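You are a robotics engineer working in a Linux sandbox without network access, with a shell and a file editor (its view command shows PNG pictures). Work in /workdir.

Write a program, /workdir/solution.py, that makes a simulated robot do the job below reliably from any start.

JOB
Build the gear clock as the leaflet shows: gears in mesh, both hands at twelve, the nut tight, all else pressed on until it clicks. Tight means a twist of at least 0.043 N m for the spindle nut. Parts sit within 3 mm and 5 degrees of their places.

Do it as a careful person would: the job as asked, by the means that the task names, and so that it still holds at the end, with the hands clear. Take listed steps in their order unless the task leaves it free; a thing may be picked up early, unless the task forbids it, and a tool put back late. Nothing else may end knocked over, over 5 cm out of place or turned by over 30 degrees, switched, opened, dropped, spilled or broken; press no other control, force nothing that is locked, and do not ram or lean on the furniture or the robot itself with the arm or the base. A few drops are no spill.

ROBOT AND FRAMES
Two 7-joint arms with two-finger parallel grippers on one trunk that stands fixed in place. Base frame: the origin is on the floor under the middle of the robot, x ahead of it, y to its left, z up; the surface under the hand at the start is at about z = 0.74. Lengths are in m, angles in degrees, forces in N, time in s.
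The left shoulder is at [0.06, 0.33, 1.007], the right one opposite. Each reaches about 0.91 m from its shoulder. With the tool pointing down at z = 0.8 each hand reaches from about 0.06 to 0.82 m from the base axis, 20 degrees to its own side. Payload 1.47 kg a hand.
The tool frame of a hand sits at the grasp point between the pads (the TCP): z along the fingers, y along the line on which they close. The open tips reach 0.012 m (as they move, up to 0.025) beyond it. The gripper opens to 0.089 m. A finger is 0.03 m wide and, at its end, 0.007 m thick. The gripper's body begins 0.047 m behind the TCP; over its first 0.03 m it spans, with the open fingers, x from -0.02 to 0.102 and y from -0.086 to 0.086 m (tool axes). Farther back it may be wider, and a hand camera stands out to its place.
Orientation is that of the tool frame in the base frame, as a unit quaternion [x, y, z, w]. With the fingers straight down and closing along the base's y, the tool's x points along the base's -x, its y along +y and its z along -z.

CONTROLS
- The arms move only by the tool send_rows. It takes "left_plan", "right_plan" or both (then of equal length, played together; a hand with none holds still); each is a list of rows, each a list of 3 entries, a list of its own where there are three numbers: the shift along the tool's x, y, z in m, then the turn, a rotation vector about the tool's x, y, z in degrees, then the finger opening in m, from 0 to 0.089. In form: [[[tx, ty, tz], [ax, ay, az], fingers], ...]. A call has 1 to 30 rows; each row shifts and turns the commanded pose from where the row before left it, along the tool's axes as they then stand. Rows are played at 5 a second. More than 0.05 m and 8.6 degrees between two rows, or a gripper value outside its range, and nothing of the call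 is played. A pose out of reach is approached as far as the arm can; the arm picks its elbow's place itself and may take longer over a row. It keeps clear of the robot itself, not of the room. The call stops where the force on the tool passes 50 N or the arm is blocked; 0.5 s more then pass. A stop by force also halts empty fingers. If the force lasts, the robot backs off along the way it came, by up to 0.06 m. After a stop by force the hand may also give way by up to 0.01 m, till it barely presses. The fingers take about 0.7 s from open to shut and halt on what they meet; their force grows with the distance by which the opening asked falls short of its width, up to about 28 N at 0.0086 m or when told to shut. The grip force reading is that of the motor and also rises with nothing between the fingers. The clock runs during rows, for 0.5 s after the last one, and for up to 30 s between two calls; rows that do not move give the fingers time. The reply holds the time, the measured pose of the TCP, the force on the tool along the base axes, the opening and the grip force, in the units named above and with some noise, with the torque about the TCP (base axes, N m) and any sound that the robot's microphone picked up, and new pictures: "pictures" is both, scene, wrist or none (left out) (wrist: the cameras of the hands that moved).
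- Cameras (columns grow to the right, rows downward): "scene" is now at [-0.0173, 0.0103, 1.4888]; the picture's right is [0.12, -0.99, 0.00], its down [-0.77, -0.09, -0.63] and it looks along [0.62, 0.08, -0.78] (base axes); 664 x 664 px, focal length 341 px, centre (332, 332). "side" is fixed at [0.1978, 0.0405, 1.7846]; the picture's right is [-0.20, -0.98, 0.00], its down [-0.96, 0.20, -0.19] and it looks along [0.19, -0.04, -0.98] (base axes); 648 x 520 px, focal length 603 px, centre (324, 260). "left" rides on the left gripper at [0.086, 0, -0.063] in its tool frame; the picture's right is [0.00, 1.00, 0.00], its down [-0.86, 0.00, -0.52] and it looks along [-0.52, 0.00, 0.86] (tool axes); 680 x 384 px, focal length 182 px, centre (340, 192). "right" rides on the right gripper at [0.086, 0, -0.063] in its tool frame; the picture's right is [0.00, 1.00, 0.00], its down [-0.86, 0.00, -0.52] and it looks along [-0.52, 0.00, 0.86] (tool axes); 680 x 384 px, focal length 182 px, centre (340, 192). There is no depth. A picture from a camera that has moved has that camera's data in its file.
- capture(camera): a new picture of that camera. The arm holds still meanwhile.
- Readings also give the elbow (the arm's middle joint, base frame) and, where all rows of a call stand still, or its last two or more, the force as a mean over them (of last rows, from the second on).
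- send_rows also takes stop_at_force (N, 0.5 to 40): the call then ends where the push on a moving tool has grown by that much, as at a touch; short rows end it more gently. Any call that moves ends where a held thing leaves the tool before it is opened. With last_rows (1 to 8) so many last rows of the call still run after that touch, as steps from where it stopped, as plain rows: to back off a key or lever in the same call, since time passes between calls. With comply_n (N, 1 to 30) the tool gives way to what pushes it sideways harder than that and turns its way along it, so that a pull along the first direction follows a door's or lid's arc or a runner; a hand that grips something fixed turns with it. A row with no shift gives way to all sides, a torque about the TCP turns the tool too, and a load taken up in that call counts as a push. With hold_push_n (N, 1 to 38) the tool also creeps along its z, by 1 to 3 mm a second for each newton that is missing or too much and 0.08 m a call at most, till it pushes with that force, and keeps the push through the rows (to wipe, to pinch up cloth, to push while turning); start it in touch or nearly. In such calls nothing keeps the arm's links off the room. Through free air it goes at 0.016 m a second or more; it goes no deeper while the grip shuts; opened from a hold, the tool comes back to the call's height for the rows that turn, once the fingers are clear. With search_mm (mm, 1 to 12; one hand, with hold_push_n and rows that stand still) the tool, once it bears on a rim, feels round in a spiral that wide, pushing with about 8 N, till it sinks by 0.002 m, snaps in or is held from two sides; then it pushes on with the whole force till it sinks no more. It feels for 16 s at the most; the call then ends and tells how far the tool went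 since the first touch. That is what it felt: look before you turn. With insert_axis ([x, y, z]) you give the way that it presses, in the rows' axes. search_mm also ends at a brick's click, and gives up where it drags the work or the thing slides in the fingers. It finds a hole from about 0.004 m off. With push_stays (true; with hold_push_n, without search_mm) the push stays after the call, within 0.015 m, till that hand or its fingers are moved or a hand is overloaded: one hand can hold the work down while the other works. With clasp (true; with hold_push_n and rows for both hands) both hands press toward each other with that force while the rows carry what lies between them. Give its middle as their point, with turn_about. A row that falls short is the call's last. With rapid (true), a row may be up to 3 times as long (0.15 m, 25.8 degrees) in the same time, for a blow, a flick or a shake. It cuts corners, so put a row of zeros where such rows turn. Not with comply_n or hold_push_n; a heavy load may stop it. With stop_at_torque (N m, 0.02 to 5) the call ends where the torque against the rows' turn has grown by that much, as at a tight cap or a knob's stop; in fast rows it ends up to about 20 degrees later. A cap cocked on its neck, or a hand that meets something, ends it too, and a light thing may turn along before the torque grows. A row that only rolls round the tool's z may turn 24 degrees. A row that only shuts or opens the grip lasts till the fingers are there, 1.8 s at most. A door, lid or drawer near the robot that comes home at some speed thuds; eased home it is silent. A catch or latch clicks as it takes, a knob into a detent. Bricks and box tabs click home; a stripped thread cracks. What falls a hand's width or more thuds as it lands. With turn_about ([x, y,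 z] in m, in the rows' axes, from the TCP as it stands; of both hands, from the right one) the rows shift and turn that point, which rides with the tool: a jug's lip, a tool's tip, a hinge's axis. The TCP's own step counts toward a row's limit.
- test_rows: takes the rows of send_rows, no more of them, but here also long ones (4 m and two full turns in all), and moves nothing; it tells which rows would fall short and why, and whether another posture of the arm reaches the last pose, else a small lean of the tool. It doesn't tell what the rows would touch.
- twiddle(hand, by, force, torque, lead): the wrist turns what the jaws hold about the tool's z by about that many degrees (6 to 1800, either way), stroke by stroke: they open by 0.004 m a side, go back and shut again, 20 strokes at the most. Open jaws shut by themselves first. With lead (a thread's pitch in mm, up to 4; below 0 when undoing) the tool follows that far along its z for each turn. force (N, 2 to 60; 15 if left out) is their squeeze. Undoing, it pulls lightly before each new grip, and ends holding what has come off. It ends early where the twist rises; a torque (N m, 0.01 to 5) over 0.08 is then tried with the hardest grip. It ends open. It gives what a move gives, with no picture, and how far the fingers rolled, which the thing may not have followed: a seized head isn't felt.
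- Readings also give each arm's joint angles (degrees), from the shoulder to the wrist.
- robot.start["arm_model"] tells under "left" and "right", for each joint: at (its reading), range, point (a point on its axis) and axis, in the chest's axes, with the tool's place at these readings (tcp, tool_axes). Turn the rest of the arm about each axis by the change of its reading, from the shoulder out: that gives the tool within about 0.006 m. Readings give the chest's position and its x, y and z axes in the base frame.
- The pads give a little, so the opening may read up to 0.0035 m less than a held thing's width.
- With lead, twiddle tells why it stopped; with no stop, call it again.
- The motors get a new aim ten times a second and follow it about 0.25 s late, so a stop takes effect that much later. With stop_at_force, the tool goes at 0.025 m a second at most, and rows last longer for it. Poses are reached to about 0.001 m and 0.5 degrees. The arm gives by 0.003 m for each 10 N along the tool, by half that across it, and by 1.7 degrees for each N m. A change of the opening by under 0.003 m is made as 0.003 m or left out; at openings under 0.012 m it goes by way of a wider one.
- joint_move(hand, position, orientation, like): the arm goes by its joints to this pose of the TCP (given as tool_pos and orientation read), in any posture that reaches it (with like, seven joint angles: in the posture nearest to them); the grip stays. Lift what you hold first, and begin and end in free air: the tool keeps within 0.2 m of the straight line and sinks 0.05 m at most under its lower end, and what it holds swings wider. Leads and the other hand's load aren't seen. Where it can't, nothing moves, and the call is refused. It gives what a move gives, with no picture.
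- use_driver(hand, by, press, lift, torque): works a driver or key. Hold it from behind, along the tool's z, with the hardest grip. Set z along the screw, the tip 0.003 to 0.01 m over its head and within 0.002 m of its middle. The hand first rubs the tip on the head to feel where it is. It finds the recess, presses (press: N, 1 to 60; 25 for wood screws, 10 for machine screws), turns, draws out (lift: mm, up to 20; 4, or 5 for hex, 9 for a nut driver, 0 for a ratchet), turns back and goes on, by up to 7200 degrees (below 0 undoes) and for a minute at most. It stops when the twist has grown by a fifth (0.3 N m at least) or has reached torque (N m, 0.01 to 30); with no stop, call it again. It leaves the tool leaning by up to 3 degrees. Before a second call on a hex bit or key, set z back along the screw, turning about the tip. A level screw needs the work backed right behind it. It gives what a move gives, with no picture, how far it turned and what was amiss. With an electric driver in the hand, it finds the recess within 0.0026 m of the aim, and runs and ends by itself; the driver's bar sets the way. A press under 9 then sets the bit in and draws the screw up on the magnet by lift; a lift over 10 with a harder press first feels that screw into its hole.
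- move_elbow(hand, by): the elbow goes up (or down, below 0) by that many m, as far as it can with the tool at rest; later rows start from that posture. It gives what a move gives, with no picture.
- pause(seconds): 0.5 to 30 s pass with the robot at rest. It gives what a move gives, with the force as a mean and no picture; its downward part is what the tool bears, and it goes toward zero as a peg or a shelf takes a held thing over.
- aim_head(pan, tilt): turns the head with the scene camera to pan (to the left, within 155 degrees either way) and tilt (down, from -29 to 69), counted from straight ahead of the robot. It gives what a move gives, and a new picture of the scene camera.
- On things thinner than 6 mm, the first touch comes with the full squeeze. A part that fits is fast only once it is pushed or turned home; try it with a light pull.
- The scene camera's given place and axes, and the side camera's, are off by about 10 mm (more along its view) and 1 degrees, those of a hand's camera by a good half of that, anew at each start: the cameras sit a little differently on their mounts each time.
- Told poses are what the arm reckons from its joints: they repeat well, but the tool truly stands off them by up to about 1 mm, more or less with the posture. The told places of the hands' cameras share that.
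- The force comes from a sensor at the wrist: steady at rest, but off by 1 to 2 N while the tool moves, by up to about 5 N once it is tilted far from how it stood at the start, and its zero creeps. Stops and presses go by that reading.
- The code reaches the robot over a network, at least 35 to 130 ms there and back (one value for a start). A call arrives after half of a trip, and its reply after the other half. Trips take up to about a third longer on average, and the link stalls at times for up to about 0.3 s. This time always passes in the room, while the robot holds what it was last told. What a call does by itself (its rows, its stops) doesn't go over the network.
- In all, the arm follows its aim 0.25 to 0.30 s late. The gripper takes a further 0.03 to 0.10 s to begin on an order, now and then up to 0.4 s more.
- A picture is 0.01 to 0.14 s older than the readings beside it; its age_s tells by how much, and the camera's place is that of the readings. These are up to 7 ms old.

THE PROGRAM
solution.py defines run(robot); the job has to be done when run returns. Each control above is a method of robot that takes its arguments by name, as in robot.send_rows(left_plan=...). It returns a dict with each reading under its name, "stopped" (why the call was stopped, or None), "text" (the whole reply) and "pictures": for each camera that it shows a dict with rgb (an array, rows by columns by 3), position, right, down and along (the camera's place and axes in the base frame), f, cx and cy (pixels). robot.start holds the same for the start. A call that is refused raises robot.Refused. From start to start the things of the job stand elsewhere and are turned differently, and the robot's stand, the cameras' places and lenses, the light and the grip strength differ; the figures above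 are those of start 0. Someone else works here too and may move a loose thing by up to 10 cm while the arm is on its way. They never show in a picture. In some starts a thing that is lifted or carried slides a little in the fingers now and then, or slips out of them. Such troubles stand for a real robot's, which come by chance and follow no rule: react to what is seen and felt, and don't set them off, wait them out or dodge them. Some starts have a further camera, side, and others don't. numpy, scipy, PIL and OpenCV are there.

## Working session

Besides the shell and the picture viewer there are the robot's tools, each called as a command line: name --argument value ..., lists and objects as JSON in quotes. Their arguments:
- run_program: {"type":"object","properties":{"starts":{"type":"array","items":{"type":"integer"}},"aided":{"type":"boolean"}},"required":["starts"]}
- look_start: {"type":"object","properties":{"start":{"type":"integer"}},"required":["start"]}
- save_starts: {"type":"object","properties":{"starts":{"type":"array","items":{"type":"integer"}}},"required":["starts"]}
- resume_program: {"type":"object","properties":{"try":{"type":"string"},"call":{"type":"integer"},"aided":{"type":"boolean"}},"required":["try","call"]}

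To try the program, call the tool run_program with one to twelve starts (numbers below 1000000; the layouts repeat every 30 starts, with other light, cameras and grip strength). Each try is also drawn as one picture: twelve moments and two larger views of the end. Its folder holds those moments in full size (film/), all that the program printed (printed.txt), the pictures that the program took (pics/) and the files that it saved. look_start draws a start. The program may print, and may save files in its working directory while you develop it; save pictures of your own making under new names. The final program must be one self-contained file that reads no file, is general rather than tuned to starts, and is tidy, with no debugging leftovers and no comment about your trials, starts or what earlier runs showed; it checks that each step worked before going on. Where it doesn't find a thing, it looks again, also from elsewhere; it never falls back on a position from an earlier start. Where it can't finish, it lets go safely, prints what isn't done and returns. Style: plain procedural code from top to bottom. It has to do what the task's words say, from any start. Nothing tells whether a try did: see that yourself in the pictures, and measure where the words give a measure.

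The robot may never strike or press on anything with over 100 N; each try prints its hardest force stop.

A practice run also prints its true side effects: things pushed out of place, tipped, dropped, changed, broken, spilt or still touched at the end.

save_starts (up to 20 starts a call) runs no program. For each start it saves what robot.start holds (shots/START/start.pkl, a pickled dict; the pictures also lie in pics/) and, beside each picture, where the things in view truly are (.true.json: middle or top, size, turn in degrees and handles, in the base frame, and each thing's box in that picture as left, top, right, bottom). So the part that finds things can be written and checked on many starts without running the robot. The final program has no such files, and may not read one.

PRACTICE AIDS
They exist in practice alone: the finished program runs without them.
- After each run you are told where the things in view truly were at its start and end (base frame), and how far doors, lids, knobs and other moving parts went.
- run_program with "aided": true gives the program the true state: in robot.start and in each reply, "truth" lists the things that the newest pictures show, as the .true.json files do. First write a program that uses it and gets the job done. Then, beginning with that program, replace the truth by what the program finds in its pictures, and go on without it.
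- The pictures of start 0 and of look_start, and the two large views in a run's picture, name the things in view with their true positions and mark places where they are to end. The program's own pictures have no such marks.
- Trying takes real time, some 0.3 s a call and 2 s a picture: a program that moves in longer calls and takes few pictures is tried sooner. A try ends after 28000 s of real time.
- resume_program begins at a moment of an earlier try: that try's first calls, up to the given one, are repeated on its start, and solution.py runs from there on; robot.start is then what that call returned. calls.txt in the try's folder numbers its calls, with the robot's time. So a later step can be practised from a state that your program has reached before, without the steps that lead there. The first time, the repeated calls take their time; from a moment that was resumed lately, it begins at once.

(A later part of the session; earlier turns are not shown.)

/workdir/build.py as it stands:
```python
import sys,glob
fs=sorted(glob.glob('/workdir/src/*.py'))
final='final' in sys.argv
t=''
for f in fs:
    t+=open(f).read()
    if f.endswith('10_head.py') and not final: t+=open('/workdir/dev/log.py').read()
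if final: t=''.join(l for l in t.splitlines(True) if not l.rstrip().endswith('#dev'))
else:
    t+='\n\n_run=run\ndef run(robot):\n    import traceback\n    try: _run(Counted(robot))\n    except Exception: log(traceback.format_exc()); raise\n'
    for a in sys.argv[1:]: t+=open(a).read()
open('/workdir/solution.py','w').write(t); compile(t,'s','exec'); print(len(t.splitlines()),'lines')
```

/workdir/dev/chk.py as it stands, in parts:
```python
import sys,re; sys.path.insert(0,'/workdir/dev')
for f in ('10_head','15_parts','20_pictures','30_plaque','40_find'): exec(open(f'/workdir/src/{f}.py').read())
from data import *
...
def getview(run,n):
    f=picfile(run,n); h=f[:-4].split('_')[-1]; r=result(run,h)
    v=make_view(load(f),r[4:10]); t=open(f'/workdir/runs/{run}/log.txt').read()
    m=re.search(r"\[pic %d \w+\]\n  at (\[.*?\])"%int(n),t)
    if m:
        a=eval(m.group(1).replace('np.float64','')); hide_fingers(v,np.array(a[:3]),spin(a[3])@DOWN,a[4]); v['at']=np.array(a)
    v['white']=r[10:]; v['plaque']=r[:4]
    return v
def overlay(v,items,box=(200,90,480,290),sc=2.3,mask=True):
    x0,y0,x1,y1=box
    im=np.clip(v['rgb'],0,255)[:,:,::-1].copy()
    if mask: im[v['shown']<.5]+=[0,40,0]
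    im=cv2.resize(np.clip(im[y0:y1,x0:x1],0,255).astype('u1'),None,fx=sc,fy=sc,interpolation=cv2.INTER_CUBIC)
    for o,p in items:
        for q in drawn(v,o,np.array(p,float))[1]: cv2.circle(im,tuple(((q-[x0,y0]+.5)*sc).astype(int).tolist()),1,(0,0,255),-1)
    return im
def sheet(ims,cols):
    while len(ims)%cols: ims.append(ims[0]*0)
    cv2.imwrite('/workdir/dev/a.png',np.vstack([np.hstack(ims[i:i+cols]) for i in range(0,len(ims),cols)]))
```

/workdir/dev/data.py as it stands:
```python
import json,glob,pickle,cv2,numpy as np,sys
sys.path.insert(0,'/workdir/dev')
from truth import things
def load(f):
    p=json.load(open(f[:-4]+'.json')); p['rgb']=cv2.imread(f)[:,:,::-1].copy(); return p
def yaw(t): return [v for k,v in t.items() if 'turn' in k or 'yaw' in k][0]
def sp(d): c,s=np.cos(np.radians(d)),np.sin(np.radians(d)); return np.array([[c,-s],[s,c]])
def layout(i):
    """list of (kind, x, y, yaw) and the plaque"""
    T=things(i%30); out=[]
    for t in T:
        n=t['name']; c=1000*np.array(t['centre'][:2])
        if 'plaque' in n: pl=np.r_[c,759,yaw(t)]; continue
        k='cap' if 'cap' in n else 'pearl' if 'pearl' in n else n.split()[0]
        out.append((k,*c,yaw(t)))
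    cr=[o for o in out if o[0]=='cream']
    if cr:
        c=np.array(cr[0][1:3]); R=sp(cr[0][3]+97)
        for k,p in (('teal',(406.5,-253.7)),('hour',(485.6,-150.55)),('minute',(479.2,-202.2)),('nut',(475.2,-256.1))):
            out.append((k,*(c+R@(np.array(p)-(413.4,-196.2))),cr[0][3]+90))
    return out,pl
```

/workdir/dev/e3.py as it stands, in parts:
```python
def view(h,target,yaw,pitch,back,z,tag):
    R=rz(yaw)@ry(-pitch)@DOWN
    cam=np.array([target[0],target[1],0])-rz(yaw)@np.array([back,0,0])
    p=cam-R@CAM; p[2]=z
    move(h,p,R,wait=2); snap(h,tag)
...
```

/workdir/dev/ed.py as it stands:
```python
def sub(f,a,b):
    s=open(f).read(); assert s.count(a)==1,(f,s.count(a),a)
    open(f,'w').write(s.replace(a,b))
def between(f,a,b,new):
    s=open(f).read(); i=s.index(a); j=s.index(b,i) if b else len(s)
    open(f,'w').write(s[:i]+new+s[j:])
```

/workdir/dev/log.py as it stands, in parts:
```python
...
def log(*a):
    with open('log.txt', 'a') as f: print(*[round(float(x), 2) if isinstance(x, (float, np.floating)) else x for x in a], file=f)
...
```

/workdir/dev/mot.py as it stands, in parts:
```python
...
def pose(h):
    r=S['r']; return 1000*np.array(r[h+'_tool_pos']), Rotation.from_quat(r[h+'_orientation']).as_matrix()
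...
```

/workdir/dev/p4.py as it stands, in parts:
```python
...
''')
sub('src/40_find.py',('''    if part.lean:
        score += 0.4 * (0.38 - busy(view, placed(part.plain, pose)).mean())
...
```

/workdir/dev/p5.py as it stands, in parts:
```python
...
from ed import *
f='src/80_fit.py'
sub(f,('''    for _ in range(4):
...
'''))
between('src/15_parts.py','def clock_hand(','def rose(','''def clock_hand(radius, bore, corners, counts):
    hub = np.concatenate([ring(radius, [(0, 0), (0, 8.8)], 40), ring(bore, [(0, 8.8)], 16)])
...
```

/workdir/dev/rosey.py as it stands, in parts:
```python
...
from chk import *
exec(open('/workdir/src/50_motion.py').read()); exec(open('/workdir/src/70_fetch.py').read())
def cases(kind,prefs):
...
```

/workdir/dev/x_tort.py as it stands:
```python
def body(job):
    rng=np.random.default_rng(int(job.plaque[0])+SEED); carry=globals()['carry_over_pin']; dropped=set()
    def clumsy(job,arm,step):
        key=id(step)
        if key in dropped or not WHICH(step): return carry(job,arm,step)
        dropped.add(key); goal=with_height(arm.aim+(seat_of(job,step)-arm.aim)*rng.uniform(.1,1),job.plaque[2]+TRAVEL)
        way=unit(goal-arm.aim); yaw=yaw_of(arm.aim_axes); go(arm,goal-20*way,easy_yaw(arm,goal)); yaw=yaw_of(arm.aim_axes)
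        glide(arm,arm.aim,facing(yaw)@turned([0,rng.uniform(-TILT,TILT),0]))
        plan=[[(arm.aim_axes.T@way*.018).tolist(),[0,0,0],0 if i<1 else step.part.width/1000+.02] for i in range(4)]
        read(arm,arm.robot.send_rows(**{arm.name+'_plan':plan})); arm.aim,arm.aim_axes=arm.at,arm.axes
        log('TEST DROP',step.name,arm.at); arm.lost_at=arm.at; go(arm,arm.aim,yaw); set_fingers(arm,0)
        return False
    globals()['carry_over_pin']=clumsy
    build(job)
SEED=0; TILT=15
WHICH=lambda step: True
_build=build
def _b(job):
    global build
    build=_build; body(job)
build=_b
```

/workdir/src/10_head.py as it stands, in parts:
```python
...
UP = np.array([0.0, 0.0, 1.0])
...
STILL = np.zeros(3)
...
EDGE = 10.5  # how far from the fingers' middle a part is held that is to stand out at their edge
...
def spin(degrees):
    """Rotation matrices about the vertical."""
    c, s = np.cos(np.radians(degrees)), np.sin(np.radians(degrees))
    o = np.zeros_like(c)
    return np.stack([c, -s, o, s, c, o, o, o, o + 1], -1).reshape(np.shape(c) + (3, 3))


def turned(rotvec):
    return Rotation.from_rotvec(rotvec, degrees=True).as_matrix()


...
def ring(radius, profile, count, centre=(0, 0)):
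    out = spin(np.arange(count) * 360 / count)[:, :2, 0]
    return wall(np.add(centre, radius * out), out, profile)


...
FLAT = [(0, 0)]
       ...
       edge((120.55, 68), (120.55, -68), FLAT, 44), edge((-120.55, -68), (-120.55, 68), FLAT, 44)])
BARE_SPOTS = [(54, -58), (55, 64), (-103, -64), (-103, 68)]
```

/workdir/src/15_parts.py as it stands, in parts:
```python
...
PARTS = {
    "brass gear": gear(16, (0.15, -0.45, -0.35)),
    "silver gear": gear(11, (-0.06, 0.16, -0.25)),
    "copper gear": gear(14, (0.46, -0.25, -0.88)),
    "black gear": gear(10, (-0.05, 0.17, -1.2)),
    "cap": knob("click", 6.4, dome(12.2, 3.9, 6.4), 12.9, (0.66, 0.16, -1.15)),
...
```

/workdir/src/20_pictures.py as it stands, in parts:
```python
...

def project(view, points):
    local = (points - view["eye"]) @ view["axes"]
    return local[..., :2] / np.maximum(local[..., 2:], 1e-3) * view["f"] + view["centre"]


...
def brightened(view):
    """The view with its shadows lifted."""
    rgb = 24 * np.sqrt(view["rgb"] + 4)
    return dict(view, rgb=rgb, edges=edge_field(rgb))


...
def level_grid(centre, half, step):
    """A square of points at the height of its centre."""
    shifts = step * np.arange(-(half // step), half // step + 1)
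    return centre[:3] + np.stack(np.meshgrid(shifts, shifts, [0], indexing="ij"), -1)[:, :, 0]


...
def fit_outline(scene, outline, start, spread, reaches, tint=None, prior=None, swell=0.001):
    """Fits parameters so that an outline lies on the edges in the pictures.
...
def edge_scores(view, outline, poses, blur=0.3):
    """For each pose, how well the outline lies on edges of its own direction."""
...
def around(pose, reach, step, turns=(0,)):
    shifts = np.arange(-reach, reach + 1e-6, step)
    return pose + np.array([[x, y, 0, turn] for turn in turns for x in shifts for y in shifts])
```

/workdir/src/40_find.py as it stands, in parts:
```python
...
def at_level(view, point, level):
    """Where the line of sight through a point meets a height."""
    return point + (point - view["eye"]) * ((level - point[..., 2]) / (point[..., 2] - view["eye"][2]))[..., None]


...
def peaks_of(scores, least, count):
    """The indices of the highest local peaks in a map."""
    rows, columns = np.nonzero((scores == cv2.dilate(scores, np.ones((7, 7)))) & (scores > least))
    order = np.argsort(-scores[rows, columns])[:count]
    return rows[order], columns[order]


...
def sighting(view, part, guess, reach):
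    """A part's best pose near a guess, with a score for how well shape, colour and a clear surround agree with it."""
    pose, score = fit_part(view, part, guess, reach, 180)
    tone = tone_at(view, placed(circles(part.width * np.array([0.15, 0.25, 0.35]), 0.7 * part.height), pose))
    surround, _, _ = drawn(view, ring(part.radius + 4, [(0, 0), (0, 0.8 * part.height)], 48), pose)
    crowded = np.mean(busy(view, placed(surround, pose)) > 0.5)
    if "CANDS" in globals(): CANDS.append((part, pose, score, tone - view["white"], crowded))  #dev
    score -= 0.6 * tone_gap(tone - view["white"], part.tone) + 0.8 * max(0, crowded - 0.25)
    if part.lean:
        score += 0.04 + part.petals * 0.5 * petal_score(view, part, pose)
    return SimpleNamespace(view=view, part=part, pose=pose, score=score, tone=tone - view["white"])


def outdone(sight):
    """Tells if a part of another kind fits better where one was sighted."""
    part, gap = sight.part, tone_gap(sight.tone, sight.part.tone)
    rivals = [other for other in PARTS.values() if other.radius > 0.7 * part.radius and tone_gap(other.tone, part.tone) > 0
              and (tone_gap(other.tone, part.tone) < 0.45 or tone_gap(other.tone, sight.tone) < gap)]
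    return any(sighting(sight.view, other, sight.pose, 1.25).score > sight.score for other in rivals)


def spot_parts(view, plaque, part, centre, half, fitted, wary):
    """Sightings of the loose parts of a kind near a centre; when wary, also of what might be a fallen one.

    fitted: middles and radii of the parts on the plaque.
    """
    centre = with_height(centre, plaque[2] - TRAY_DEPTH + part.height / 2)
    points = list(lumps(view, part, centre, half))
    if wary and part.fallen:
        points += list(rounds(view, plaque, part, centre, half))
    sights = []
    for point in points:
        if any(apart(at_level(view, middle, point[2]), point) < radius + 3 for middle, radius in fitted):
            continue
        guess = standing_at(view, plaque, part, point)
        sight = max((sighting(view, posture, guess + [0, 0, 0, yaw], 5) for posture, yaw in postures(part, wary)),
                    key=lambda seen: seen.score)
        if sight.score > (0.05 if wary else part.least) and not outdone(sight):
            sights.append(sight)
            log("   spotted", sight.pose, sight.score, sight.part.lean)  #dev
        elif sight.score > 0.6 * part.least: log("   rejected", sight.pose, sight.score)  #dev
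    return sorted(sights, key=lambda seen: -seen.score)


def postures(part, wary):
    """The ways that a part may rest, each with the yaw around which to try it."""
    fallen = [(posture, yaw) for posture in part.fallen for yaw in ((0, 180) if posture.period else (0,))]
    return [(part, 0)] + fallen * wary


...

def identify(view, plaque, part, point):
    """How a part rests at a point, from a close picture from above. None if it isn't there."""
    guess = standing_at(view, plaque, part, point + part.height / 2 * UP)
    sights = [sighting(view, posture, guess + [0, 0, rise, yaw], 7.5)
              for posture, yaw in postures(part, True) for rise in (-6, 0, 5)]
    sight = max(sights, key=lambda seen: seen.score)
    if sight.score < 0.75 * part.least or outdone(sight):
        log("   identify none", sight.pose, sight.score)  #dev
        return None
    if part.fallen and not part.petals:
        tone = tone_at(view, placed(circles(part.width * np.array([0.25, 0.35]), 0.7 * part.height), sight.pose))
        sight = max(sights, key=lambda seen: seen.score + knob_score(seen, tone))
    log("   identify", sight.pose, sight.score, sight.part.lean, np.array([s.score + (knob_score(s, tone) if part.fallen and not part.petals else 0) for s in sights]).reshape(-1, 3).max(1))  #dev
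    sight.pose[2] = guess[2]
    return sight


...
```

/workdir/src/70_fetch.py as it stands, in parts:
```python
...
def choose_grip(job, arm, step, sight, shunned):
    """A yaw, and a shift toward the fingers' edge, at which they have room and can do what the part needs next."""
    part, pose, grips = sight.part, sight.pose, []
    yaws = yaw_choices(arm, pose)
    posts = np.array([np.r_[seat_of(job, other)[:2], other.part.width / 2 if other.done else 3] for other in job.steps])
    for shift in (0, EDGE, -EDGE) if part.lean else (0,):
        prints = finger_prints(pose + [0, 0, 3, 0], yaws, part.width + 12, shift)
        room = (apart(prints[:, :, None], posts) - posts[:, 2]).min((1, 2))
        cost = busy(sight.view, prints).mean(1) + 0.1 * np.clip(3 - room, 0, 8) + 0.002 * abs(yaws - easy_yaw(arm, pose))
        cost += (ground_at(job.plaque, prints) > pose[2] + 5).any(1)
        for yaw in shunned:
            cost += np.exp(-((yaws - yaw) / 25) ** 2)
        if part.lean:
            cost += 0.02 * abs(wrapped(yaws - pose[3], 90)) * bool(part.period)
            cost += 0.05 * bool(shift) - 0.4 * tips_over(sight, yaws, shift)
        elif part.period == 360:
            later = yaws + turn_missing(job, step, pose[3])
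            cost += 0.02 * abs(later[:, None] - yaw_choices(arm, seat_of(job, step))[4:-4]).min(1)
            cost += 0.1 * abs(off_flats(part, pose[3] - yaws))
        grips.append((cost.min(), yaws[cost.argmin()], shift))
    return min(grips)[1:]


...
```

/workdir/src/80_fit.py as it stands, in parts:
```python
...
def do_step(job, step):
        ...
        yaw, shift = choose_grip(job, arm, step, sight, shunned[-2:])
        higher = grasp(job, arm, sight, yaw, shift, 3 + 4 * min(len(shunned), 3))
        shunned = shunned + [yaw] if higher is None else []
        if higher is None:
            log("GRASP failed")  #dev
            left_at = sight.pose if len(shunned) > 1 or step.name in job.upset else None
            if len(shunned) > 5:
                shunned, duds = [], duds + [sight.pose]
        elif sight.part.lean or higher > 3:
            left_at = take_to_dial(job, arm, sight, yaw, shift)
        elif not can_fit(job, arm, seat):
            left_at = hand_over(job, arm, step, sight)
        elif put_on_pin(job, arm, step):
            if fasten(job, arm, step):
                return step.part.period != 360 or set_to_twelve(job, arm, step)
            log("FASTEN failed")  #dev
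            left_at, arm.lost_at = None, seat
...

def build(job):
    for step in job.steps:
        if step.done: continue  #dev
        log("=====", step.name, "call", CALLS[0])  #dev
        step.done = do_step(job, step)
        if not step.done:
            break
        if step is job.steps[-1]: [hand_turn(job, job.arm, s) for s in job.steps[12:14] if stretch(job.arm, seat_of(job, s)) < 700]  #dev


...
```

View /workdir/dev/a.png

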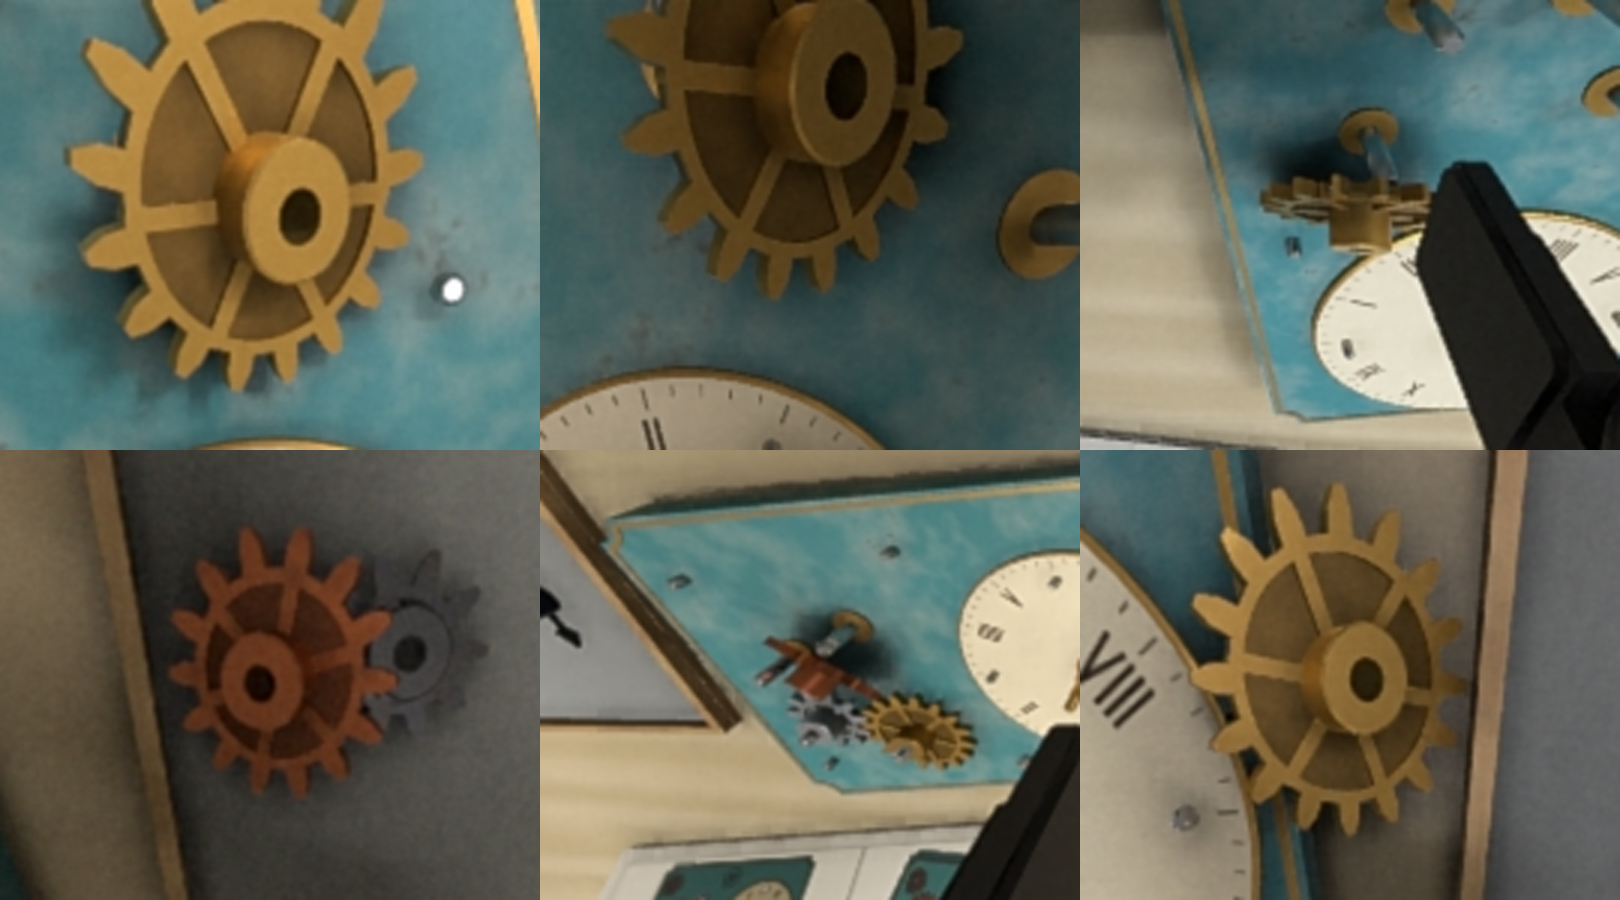

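```bash
cd /workdir && cat > /tmp/e4.py <<'EOF'
import sys; sys.path.insert(0,'/workdir/dev')
from ed import *
import os; os.chdir('/workdir/src')
sub('20_pictures.py','def project(','''def tilted(view, centre, tilt):
    """The view in the frame of a thing that is tilted about a centre, by angles about x and y."""
    back = turned([*tilt, 0]).T
    return dict(view, eye=centre + back @ (view["eye"] - centre), axes=back @ view["axes"])


def project(''')
sub('40_find.py','def identify(','''def leaning_gear(view, part, point):
    """A sighting of a gear near a point, however it is tilted. It is found by the top of its hub."""
    bright, lift = brightened(view), np.r_[part.height * UP, 0]
    grid = level_grid(at_level(view, point, point[2] + part.height), 16, 0.7)
    hubs = edge_scores(bright, HUB_TOP, np.pad(grid, ((0, 0), (0, 0), (0, 1))), 0.8).astype(np.float32)
    trials = []
    for top in grid[peaks_of(hubs, 0, 3)]:
        for tilt in (tilt for tilt in level_grid(STILL, 42, 7)[..., :2].reshape(-1, 2) if np.hypot(*tilt) < 45):
            for centre in (at_level(view, top, top[2] + rise) for rise in (-6, 0, 6, 12, 18)):
                poses = around(np.r_[centre, 0] - lift, 0, 1, np.arange(6) * part.period / 6)
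                scores = edge_scores(tilted(bright, centre, tilt), part.outline, poses, 1)
                trials.append((scores.max(), np.r_[centre, poses[scores.argmax(), 3], tilt]))
    values, _ = fit_outline(lambda trial: [(tilted(bright, trial[:3], trial[4:]), trial[:4] - lift)], part.outline,
                            max(trials, key=lambda trial: trial[0])[1], [2, 2, 3, 5, 5, 5], [2.5, 2, 1.5, 1.2, 1.2])
    sight = sighting(tilted(view, values[:3], values[4:]), part, values[:4] - lift, 0)
    sight.values = values  #dev
    return sight


def identify(''')
sub('15_parts.py','BARE_SPOTS =','HUB_TOP = np.concatenate([ring(7.7, FLAT, 24), ring(3.1, FLAT, 16)])\nBARE_SPOTS =')
EOF
python3 /tmp/e4.py; cd dev; cat > t52.py <<'EOF'
from chk import *
import time
ims=[]
for run,n,name,p in (('034_start20',77,'brass',(505,-55,758)),('034_start21',70,'brass',(490,15,758)),('034_start22',66,'brass',(522,17,758)),('034_start23',180,'copper',(458,101,745)),('034_start23',180,'black',(452,129,745)),('034_start25',67,'brass',(463,51,745))):
    v=getview(run,n); part=PARTS[name+' gear']; t=time.time(); p=np.array(p,float)
    s=leaning_gear(v,part,p); print(run,s.values,round(s.score,2),time.time()-t)
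    c=project(v,p).astype(int); x=int(np.clip(c[0],90,590)); y=int(np.clip(c[1],75,309))
    ims.append(overlay(s.view,[(part.outline,s.pose)],(x-90,y-75,x+90,y+75),2.5,False))
sheet(ims,3)
EOF
python3 t52.py
```

```text
Traceback (most recent call last):
  File "/tmp/e4.py", line 31, in <module>
    sub('15_parts.py','BARE_SPOTS =','HUB_TOP = np.concatenate([ring(7.7, FLAT, 24), ring(3.1, FLAT, 16)])\nBARE_SPOTS =')
    ~~~^^^^^^^^^^^^^^^^^^^^^^^^^^^^^^^^^^^^^^^^^^^^^^^^^^^^^^^^^^^^^^^^^^^^^^^^^^^^^^^^^^^^^^^^^^^^^^^^^^^^^^^^^^^^^^^^^^^
  File "/workdir/dev/ed.py", line 2, in sub
    s=open(f).read(); assert s.count(a)==1,(f,s.count(a),a)
                             ^^^^^^^^^^^^^
AssertionError: ('15_parts.py', 0, 'BARE_SPOTS =')
Traceback (most recent call last):
  File "/workdir/dev/t52.py", line 6, in <module>
    s=leaning_gear(v,part,p); print(run,s.values,round(s.score,2),time.time()-t)
  File "<string>", line 160, in leaning_gear
NameError: name 'HUB_TOP' is not defined
```

View /workdir/dev/a.png

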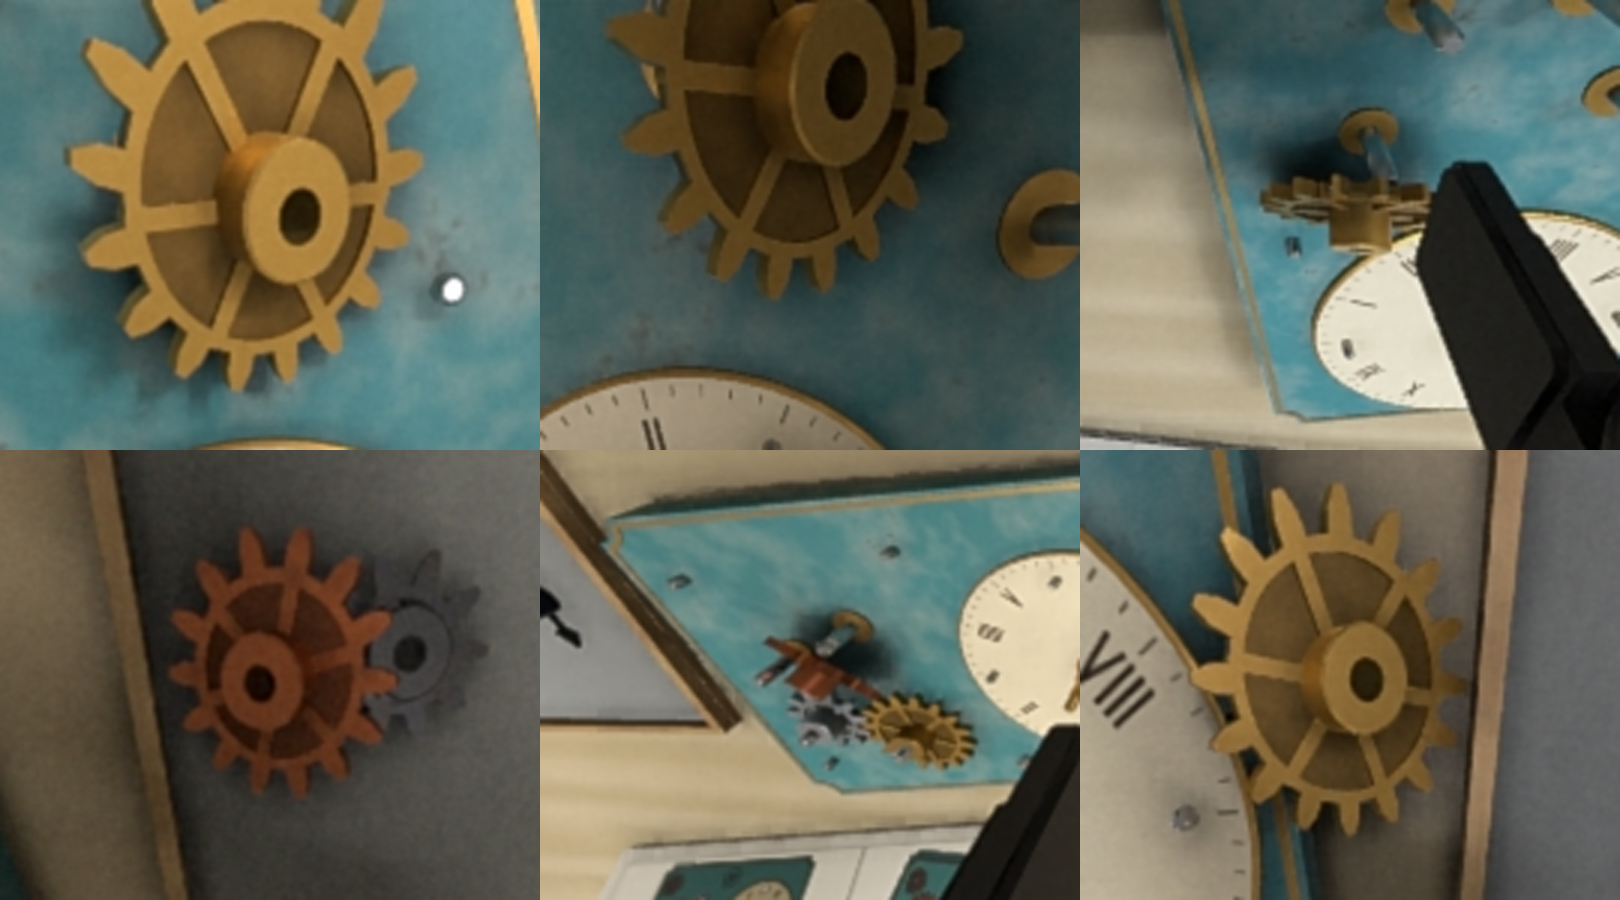

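```bash
cd /workdir && sed -i 's/^BARE_SPOTS = .*/&\nHUB_TOP = np.concatenate([ring(7.7, FLAT, 24), ring(3.1, FLAT, 16)])/' src/10_head.py && cd dev && python3 t52.py
```

```text
034_start20 [503.74 -52.3  781.73   3.12 -25.39  14.98] 0.56 2.1727070808410645
034_start21 [490.94  18.95 781.91  19.18 -27.86   7.59] 0.38 2.1942977905273438
034_start22 [484.68  12.23 781.53   7.67   7.41  22.59] 0.01 2.187425374984741
034_start23 [456.29  98.59 764.68  12.73  16.65   3.62] 0.53 2.121908664703369
034_start23 [451.81 127.67 754.    19.92   2.24  -0.72] 0.28 2.072918653488159
034_start25 [462.24  49.61 761.71  -0.24 -27.48  -2.12] 0.52 2.1108391284942627
```

View /workdir/dev/a.png

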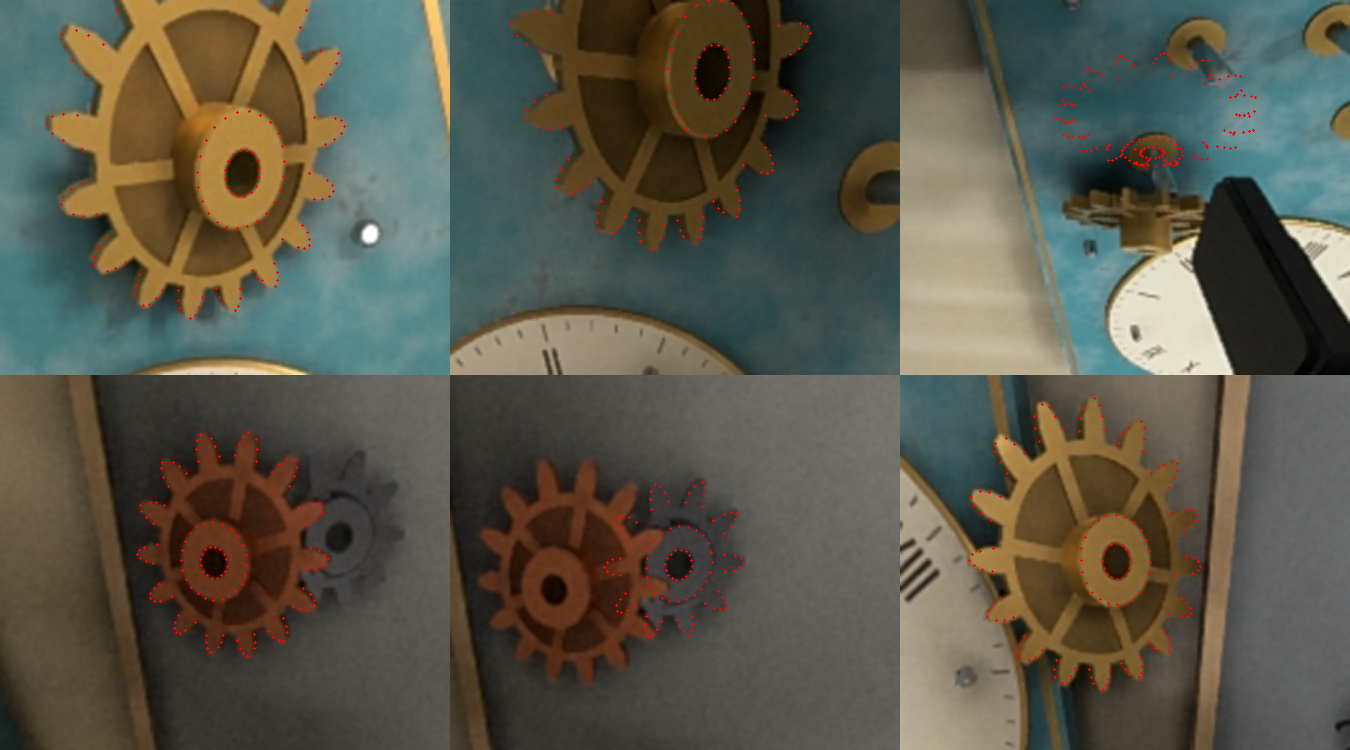

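```bash
cd /workdir && cat > /tmp/e5.py <<'EOF'
import sys; sys.path.insert(0,'/workdir/dev')
from ed import *
import os; os.chdir('/workdir/src')
between('40_find.py','def leaning_gear(','def identify(','')
sub('40_find.py','def outdone(','''def leaning_gear(view, part, guess):
    """A sighting of a gear that may lean on something, found by the top of its hub.

    Its pose is that of an upright gear with the hub at the same place, and its slope points uphill.
    """
    bright, lift = brightened(view), np.r_[part.height * UP, 0]
    grid = level_grid(at_level(view, guess[:3] + part.height / 2 * UP, guess[2] + part.height), 16, 0.7)
    hubs = edge_scores(bright, HUB_TOP, np.pad(grid, ((0, 0), (0, 0), (0, 1))), 0.8).astype(np.float32)
    tilts = [tilt for tilt in level_grid(STILL, 42, 7)[..., :2].reshape(-1, 2) if np.hypot(*tilt) < 45]
    best, start = -1, np.r_[guess + lift, 0, 0]
    for top in grid[peaks_of(hubs, 0, 3)]:
        for centre in (at_level(view, top, top[2] + rise) for rise in (-6, 0, 6, 12, 18, 24)):
            poses = around(np.r_[centre, 0], 0, 1, np.arange(6) * part.period / 6)
            for tilt in tilts:
                scores = edge_scores(tilted(bright, centre, tilt), part.outline, poses - lift, 1)
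                if scores.max() > best:
                    best, start = scores.max(), np.r_[poses[scores.argmax()], tilt]
    values, _ = fit_outline(lambda trial: [(tilted(bright, trial[:3], trial[4:]), trial[:4] - lift)], part.outline,
                            start, [2, 2, 3, 5, 5, 5], [2.5, 2, 1.5, 1.2, 1.2])
    sight = sighting(tilted(view, values[:3], values[4:]), part, values[:4] - lift, 0)
    axis = turned([*values[4:], 0]) @ UP
    sight.view, sight.slope = view, -axis[:2] * (axis[2] < 0.99)
    sight.pose[:2] += 4 * sight.slope
    sight.pose[2] += 6 * np.hypot(*sight.slope)
    log("   leaning", values, sight.score)  #dev
    return sight


def outdone(''')
sub('40_find.py','tone=tone - view["white"])','tone=tone - view["white"], slope=STILL[:2])')
sub('40_find.py','''        sight = max((sighting(view, posture, guess + [0, 0, 0, yaw], 5) for posture, yaw in postures(part, wary)),
                    key=lambda seen: seen.score)
''','''        if wary and part.fit == "mesh":
            sight = leaning_gear(view, part, guess)
        else:
            sight = max((sighting(view, posture, guess + [0, 0, 0, yaw], 5) for posture, yaw in postures(part, wary)),
                        key=lambda seen: seen.score)
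''')
sub('40_find.py','''    sights = [sighting(view, posture, guess + [0, 0, rise, yaw], 7.5)
''','''    if part.fit == "mesh":
        sight = leaning_gear(view, part, guess)
        return sight if sight.score > part.least and not outdone(sight) else None
    sights = [sighting(view, posture, guess + [0, 0, rise, yaw], 7.5)
''')
sub('70_fetch.py','for shift in (0, EDGE, -EDGE) if part.lean else (0,):','for shift in (0, EDGE, -EDGE) if part.lean or sight.slope.any() else (0,):')
sub('70_fetch.py','''        for yaw in shunned:
''','''        cost -= 4 * np.sign(shift) * spin(yaws)[:, :2, 0] @ sight.slope
        for yaw in shunned:
''')
sub('80_fit.py','elif sight.part.lean or higher > 3:','elif sight.part.lean or sight.slope.any() or higher > 3:')
EOF
python3 /tmp/e5.py; cd dev; sed -e 's/^WHICH=.*/WHICH=lambda step: step.part.fit=="mesh"/' -e 's/^    build(job)/    rest=job.steps[4:]\n    for s in job.steps[:4]:\n        log("=====", s.name, "call", CALLS[0]); s.done=do_step(job,s)\n        if not s.done: break/' x_tort.py > x_tortg.py; cd ..; python3 build.py dev/x_tortg.py
```

```text
1664 lines
```

run_program --starts '[20,21,22,23,25,26]'

```text
start 20: the program ran to its end; ended at 548 s after 307 calls; force stops 0; side effects: none; picture: runs/035_start20/film.png
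truly, at the start (base frame, m): clock plaque middle [0.542, -0.084, 0.764], turned -162.0 degrees; brass gear middle [0.455, 0.133, 0.752], turned 19.0 degrees; silver gear middle [0.457, 0.213, 0.752], turned -16.0 degrees; copper gear middle [0.539, 0.211, 0.752], turned 5.0 degrees; black gear middle [0.537, 0.129, 0.752], turned -23.0 degrees; red axle cap middle [0.445, 0.284, 0.752], turned -93.0 degrees; red axle cap middle [0.49, 0.281, 0.752], turned -93.0 degrees; red axle cap middle [0.536, 0.279, 0.752], turned -93.0 degrees; red axle cap middle [0.582, 0.277, 0.752], turned -93.0 degrees; hour pearl middle [0.452, -0.295, 0.753], turned -90.0 degrees; hour pearl middle [0.452, -0.347, 0.753], turned -90.0 degrees; hour pearl middle [0.452, -0.399, 0.753], turned -90.0 degrees; hour pearl middle [0.452, -0.451, 0.753], turned -90.0 degrees; cream rose stud middle [0.506, -0.349, 0.756], turned -90.0 degrees; pink rose stud middle [0.506, -0.465, 0.756], turned -90.0 degrees; brown rose stud middle [0.506, -0.291, 0.756], turned -90.0 degrees
truly, at the end (base frame, m): clock plaque middle [0.542, -0.084, 0.764], turned -163.0 degrees; brass gear middle [0.514, -0.133, 0.766], turned 23.0 degrees; silver gear middle [0.473, -0.131, 0.766], turned -29.0 degrees; copper gear middle [0.464, -0.094, 0.766], turned -40.0 degrees; black gear middle [0.493, -0.071, 0.766], turned -88.0 degrees; red axle cap middle [0.445, 0.284, 0.752], turned -93.0 degrees; red axle cap middle [0.49, 0.281, 0.752], turned -93.0 degrees; red axle cap middle [0.536, 0.279, 0.752], turned -93.0 degrees; red axle cap middle [0.582, 0.277, 0.752], turned -93.0 degrees; hour pearl middle [0.452, -0.295, 0.753], turned -90.0 degrees; hour pearl middle [0.452, -0.347, 0.753], turned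 -90.0 degrees; hour pearl middle [0.452, -0.399, 0.753], turned -90.0 degrees; hour pearl middle [0.452, -0.451, 0.753], turned -90.0 degrees; cream rose stud middle [0.506, -0.349, 0.756], turned -90.0 degrees; pink rose stud middle [0.506, -0.465, 0.756], turned -90.0 degrees; brown rose stud middle [0.506, -0.291, 0.756], turned -90.0 degrees
Not done: cap, cap, cap, cap, pearl, pearl, pearl, pearl, hour hand, minute hand, nut, cream rose, pink rose, brown rose, teal rose

start 21: the program ran to its end; ended at 475 s after 274 calls; force stops 0; side effects: none; picture: runs/035_start21/film.png
truly, at the start (base frame, m): clock plaque middle [0.535, 0.021, 0.764], turned 164.0 degrees; brass gear middle [0.444, 0.237, 0.752], turned 14.0 degrees; silver gear middle [0.453, 0.317, 0.752], turned -21.0 degrees; copper gear middle [0.535, 0.308, 0.752], turned 0.0 degrees; black gear middle [0.526, 0.227, 0.752], turned -28.0 degrees; red axle cap middle [0.446, 0.389, 0.752], turned -98.0 degrees; red axle cap middle [0.492, 0.383, 0.752], turned -98.0 degrees; red axle cap middle [0.537, 0.377, 0.752], turned -98.0 degrees; red axle cap middle [0.583, 0.37, 0.752], turned -98.0 degrees; hour pearl middle [0.452, -0.195, 0.753], turned -90.0 degrees; hour pearl middle [0.452, -0.247, 0.753], turned -90.0 degrees; hour pearl middle [0.452, -0.299, 0.753], turned -90.0 degrees; hour pearl middle [0.452, -0.351, 0.753], turned -90.0 degrees; cream rose stud middle [0.506, -0.249, 0.756], turned -90.0 degrees; pink rose stud middle [0.506, -0.365, 0.756], turned -90.0 degrees; brown rose stud middle [0.506, -0.191, 0.756], turned -90.0 degrees
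truly, at the end (base frame, m): clock plaque middle [0.535, 0.021, 0.764], turned 164.0 degrees; brass gear middle [0.484, -0.004, 0.766], turned -19.0 degrees; silver gear middle [0.451, 0.02, 0.766], turned -76.0 degrees; copper gear middle [0.465, 0.056, 0.766], turned -9.0 degrees; black gear middle [0.501, 0.058, 0.766], turned -70.0 degrees; red axle cap middle [0.446, 0.389, 0.752], turned -98.0 degrees; red axle cap middle [0.492, 0.383, 0.752], turned -98.0 degrees; red axle cap middle [0.537, 0.376, 0.752], turned -98.0 degrees; red axle cap middle [0.583, 0.37, 0.752], turned -98.0 degrees; hour pearl middle [0.452, -0.195, 0.753], turned -90.0 degrees; hour pearl middle [0.452, -0.247, 0.753], turned -90.0 degrees; hour pearl middle [0.452, -0.299, 0.753], turned -90.0 degrees; hour pearl middle [0.452, -0.351, 0.753], turned -90.0 degrees; cream rose stud middle [0.506, -0.249, 0.756], turned -90.0 degrees; pink rose stud middle [0.506, -0.365, 0.756], turned -90.0 degrees; brown rose stud middle [0.506, -0.191, 0.756], turned -90.0 degrees
Not done: cap, cap, cap, cap, pearl, pearl, pearl, pearl, hour hand, minute hand, nut, cream rose, pink rose, brown rose, teal rose

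start 22: the program ran to its end; ended at 512 s after 291 calls; force stops 0; side effects: none; picture: runs/035_start22/film.png
truly, at the start (base frame, m): clock plaque middle [0.536, 0.068, 0.764], turned -166.0 degrees; brass gear middle [0.454, 0.29, 0.752], turned 15.0 degrees; silver gear middle [0.462, 0.369, 0.752], turned -20.0 degrees; copper gear middle [0.544, 0.361, 0.752], turned 1.0 degrees; black gear middle [0.536, 0.28, 0.752], turned -27.0 degrees; red axle cap middle [0.455, 0.441, 0.752], turned -97.0 degrees; red axle cap middle [0.501, 0.435, 0.752], turned -97.0 degrees; red axle cap middle [0.546, 0.429, 0.752], turned -97.0 degrees; red axle cap middle [0.592, 0.424, 0.752], turned -97.0 degrees; hour pearl middle [0.452, -0.145, 0.753], turned -90.0 degrees; hour pearl middle [0.452, -0.197, 0.753], turned -90.0 degrees; hour pearl middle [0.452, -0.249, 0.753], turned -90.0 degrees; hour pearl middle [0.452, -0.301, 0.753], turned -90.0 degrees; cream rose stud middle [0.506, -0.199, 0.756], turned -90.0 degrees; pink rose stud middle [0.506, -0.315, 0.756], turned -90.0 degrees; brown rose stud middle [0.506, -0.141, 0.756], turned -90.0 degrees
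truly, at the end (base frame, m): clock plaque middle [0.536, 0.068, 0.764], turned -166.0 degrees; brass gear middle [0.505, 0.021, 0.766], turned -19.0 degrees; silver gear middle [0.464, 0.025, 0.766], turned -34.0 degrees; copper gear middle [0.457, 0.063, 0.766], turned -66.0 degrees; black gear middle [0.488, 0.083, 0.766], turned -59.0 degrees; red axle cap middle [0.455, 0.441, 0.752], turned -97.0 degrees; red axle cap middle [0.501, 0.435, 0.752], turned -97.0 degrees; red axle cap middle [0.546, 0.429, 0.752], turned -97.0 degrees; red axle cap middle [0.592, 0.424, 0.752], turned -97.0 degrees; hour pearl middle [0.452, -0.145, 0.753], turned -90.0 degrees; hour pearl middle [0.452, -0.197, 0.753], turned -90.0 degrees; hour pearl middle [0.452, -0.249, 0.753], turned -90.0 degrees; hour pearl middle [0.452, -0.301, 0.753], turned -90.0 degrees; cream rose stud middle [0.506, -0.199, 0.756], turned -90.0 degrees; pink rose stud middle [0.506, -0.315, 0.756], turned -90.0 degrees; brown rose stud middle [0.506, -0.141, 0.756], turned -90.0 degrees
Not done: cap, cap, cap, cap, pearl, pearl, pearl, pearl, hour hand, minute hand, nut, cream rose, pink rose, brown rose, teal rose

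start 23: the program ran to its end; ended at 1312 s after 714 calls; force stops 0; side effects: none; picture: runs/035_start23/film.png
truly, at the start (base frame, m): clock plaque middle [0.488, -0.096, 0.764], turned -82.0 degrees; brass gear middle [0.369, 0.122, 0.752], turned 25.0 degrees; silver gear middle [0.363, 0.202, 0.752], turned -10.0 degrees; copper gear middle [0.444, 0.208, 0.752], turned 11.0 degrees; black gear middle [0.451, 0.127, 0.752], turned -17.0 degrees; red axle cap middle [0.342, 0.271, 0.752], turned -87.0 degrees; red axle cap middle [0.388, 0.273, 0.752], turned -87.0 degrees; red axle cap middle [0.434, 0.276, 0.752], turned -87.0 degrees; red axle cap middle [0.48, 0.279, 0.752], turned -87.0 degrees; hour pearl middle [0.349, -0.299, 0.753], turned -88.0 degrees; hour pearl middle [0.35, -0.351, 0.753], turned -88.0 degrees; hour pearl middle [0.351, -0.403, 0.753], turned -88.0 degrees; hour pearl middle [0.353, -0.455, 0.753], turned -88.0 degrees; cream rose stud middle [0.404, -0.351, 0.756], turned -88.0 degrees; pink rose stud middle [0.407, -0.467, 0.756], turned -88.0 degrees; brown rose stud middle [0.402, -0.293, 0.756], turned -88.0 degrees
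truly, at the end (base frame, m): clock plaque middle [0.399, -0.09, 0.764], turned -97.0 degrees; brass gear middle [0.432, -0.136, 0.766], turned 31.0 degrees; silver gear middle [0.414, -0.174, 0.766], turned -37.0 degrees; copper gear middle [0.376, -0.166, 0.766], turned -43.0 degrees; black gear middle [0.356, -0.1, 0.764], turned 42.0 degrees; red axle cap middle [0.342, 0.271, 0.752], turned -87.0 degrees; red axle cap middle [0.388, 0.273, 0.752], turned -87.0 degrees; red axle cap middle [0.434, 0.276, 0.752], turned -87.0 degrees; red axle cap middle [0.48, 0.279, 0.752], turned -87.0 degrees; hour pearl middle [0.349, -0.299, 0.753], turned -88.0 degrees; hour pearl middle [0.35, -0.351, 0.753], turned -88.0 degrees; hour pearl middle [0.351, -0.403, 0.753], turned -88.0 degrees; hour pearl middle [0.353, -0.455, 0.753], turned -88.0 degrees; cream rose stud middle [0.404, -0.351, 0.756], turned -88.0 degrees; pink rose stud middle [0.407, -0.467, 0.756], turned -88.0 degrees; brown rose stud middle [0.402, -0.293, 0.756], turned -88.0 degrees
Not done: black gear, cap, cap, cap, cap, pearl, pearl, pearl, pearl, hour hand, minute hand, nut, cream rose, pink rose, brown rose, teal rose

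start 25: the program ran to its end; ended at 659 s after 348 calls; force stops 0; side effects: none; picture: runs/035_start25/film.png
truly, at the start (base frame, m): clock plaque middle [0.489, -0.09, 0.764], turned -85.0 degrees; brass gear middle [0.418, 0.127, 0.752], turned 22.0 degrees; silver gear middle [0.416, 0.207, 0.752], turned -13.0 degrees; copper gear middle [0.498, 0.209, 0.752], turned 8.0 degrees; black gear middle [0.5, 0.127, 0.752], turned -20.0 degrees; red axle cap middle [0.4, 0.277, 0.752], turned -90.0 degrees; red axle cap middle [0.446, 0.277, 0.752], turned -90.0 degrees; red axle cap middle [0.492, 0.277, 0.752], turned -90.0 degrees; red axle cap middle [0.538, 0.277, 0.752], turned -90.0 degrees; hour pearl middle [0.402, -0.295, 0.753], turned -90.0 degrees; hour pearl middle [0.402, -0.347, 0.753], turned -90.0 degrees; hour pearl middle [0.402, -0.399, 0.753], turned -90.0 degrees; hour pearl middle [0.402, -0.451, 0.753], turned -90.0 degrees; cream rose stud middle [0.456, -0.349, 0.756], turned -90.0 degrees; pink rose stud middle [0.456, -0.465, 0.756], turned -90.0 degrees; brown rose stud middle [0.456, -0.291, 0.756], turned -90.0 degrees
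truly, at the end (base frame, m): clock plaque middle [0.518, -0.1, 0.764], turned -85.0 degrees; brass gear middle [0.559, -0.138, 0.766], turned 26.0 degrees; silver gear middle [0.549, -0.178, 0.766], turned -32.0 degrees; copper gear middle [0.51, -0.178, 0.766], turned -57.0 degrees; black gear middle [0.495, -0.144, 0.766], turned 12.0 degrees; red axle cap middle [0.4, 0.277, 0.752], turned -90.0 degrees; red axle cap middle [0.446, 0.277, 0.752], turned -90.0 degrees; red axle cap middle [0.492, 0.277, 0.752], turned -90.0 degrees; red axle cap middle [0.538, 0.277, 0.752], turned -90.0 degrees; hour pearl middle [0.402, -0.295, 0.753], turned -90.0 degrees; hour pearl middle [0.402, -0.347, 0.753], turned -90.0 degrees; hour pearl middle [0.402, -0.399, 0.753], turned -90.0 degrees; hour pearl middle [0.402, -0.451, 0.753], turned -90.0 degrees; cream rose stud middle [0.456, -0.349, 0.756], turned -90.0 degrees; pink rose stud middle [0.456, -0.465, 0.756], turned -90.0 degrees; brown rose stud middle [0.456, -0.291, 0.756], turned -90.0 degrees
Not done: cap, cap, cap, cap, pearl, pearl, pearl, pearl, hour hand, minute hand, nut, cream rose, pink rose, brown rose, teal rose

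start 26: the program ran to its end; ended at 500 s after 286 calls; force stops 0; side effects: none; picture: runs/035_start26/film.png
truly, at the start (base frame, m): clock plaque middle [0.565, 0.072, 0.764], turned -86.0 degrees; brass gear middle [0.468, 0.277, 0.752], turned 22.0 degrees; silver gear middle [0.466, 0.357, 0.752], turned -13.0 degrees; copper gear middle [0.548, 0.359, 0.752], turned 8.0 degrees; black gear middle [0.55, 0.277, 0.752], turned -20.0 degrees; red axle cap middle [0.45, 0.427, 0.752], turned -90.0 degrees; red axle cap middle [0.496, 0.427, 0.752], turned -90.0 degrees; red axle cap middle [0.542, 0.427, 0.752], turned -90.0 degrees; red axle cap middle [0.588, 0.427, 0.752], turned -90.0 degrees; hour pearl middle [0.452, -0.145, 0.753], turned -90.0 degrees; hour pearl middle [0.452, -0.197, 0.753], turned -90.0 degrees; hour pearl middle [0.452, -0.249, 0.753], turned -90.0 degrees; hour pearl middle [0.452, -0.301, 0.753], turned -90.0 degrees; cream rose stud middle [0.506, -0.199, 0.756], turned -90.0 degrees; pink rose stud middle [0.506, -0.315, 0.756], turned -90.0 degrees; brown rose stud middle [0.506, -0.141, 0.756], turned -90.0 degrees
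truly, at the end (base frame, m): clock plaque middle [0.565, 0.072, 0.764], turned -86.0 degrees; brass gear middle [0.606, 0.032, 0.766], turned -32.0 degrees; silver gear middle [0.595, -0.007, 0.766], turned -49.0 degrees; copper gear middle [0.557, -0.006, 0.766], turned 11.0 degrees; black gear middle [0.542, 0.027, 0.766], turned -120.0 degrees; red axle cap middle [0.45, 0.427, 0.752], turned -90.0 degrees; red axle cap middle [0.496, 0.427, 0.752], turned -90.0 degrees; red axle cap middle [0.542, 0.427, 0.752], turned -90.0 degrees; red axle cap middle [0.588, 0.427, 0.752], turned -90.0 degrees; hour pearl middle [0.452, -0.145, 0.753], turned -90.0 degrees; hour pearl middle [0.452, -0.197, 0.753], turned -90.0 degrees; hour pearl middle [0.452, -0.249, 0.753], turned -90.0 degrees; hour pearl middle [0.452, -0.301, 0.753], turned -90.0 degrees; cream rose stud middle [0.506, -0.199, 0.756], turned -90.0 degrees; pink rose stud middle [0.506, -0.315, 0.756], turned -90.0 degrees; brown rose stud middle [0.506, -0.141, 0.756], turned -90.0 degrees
Not done: cap, cap, cap, cap, pearl, pearl, pearl, pearl, hour hand, minute hand, nut, cream rose, pink rose, brown rose, teal rose
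```

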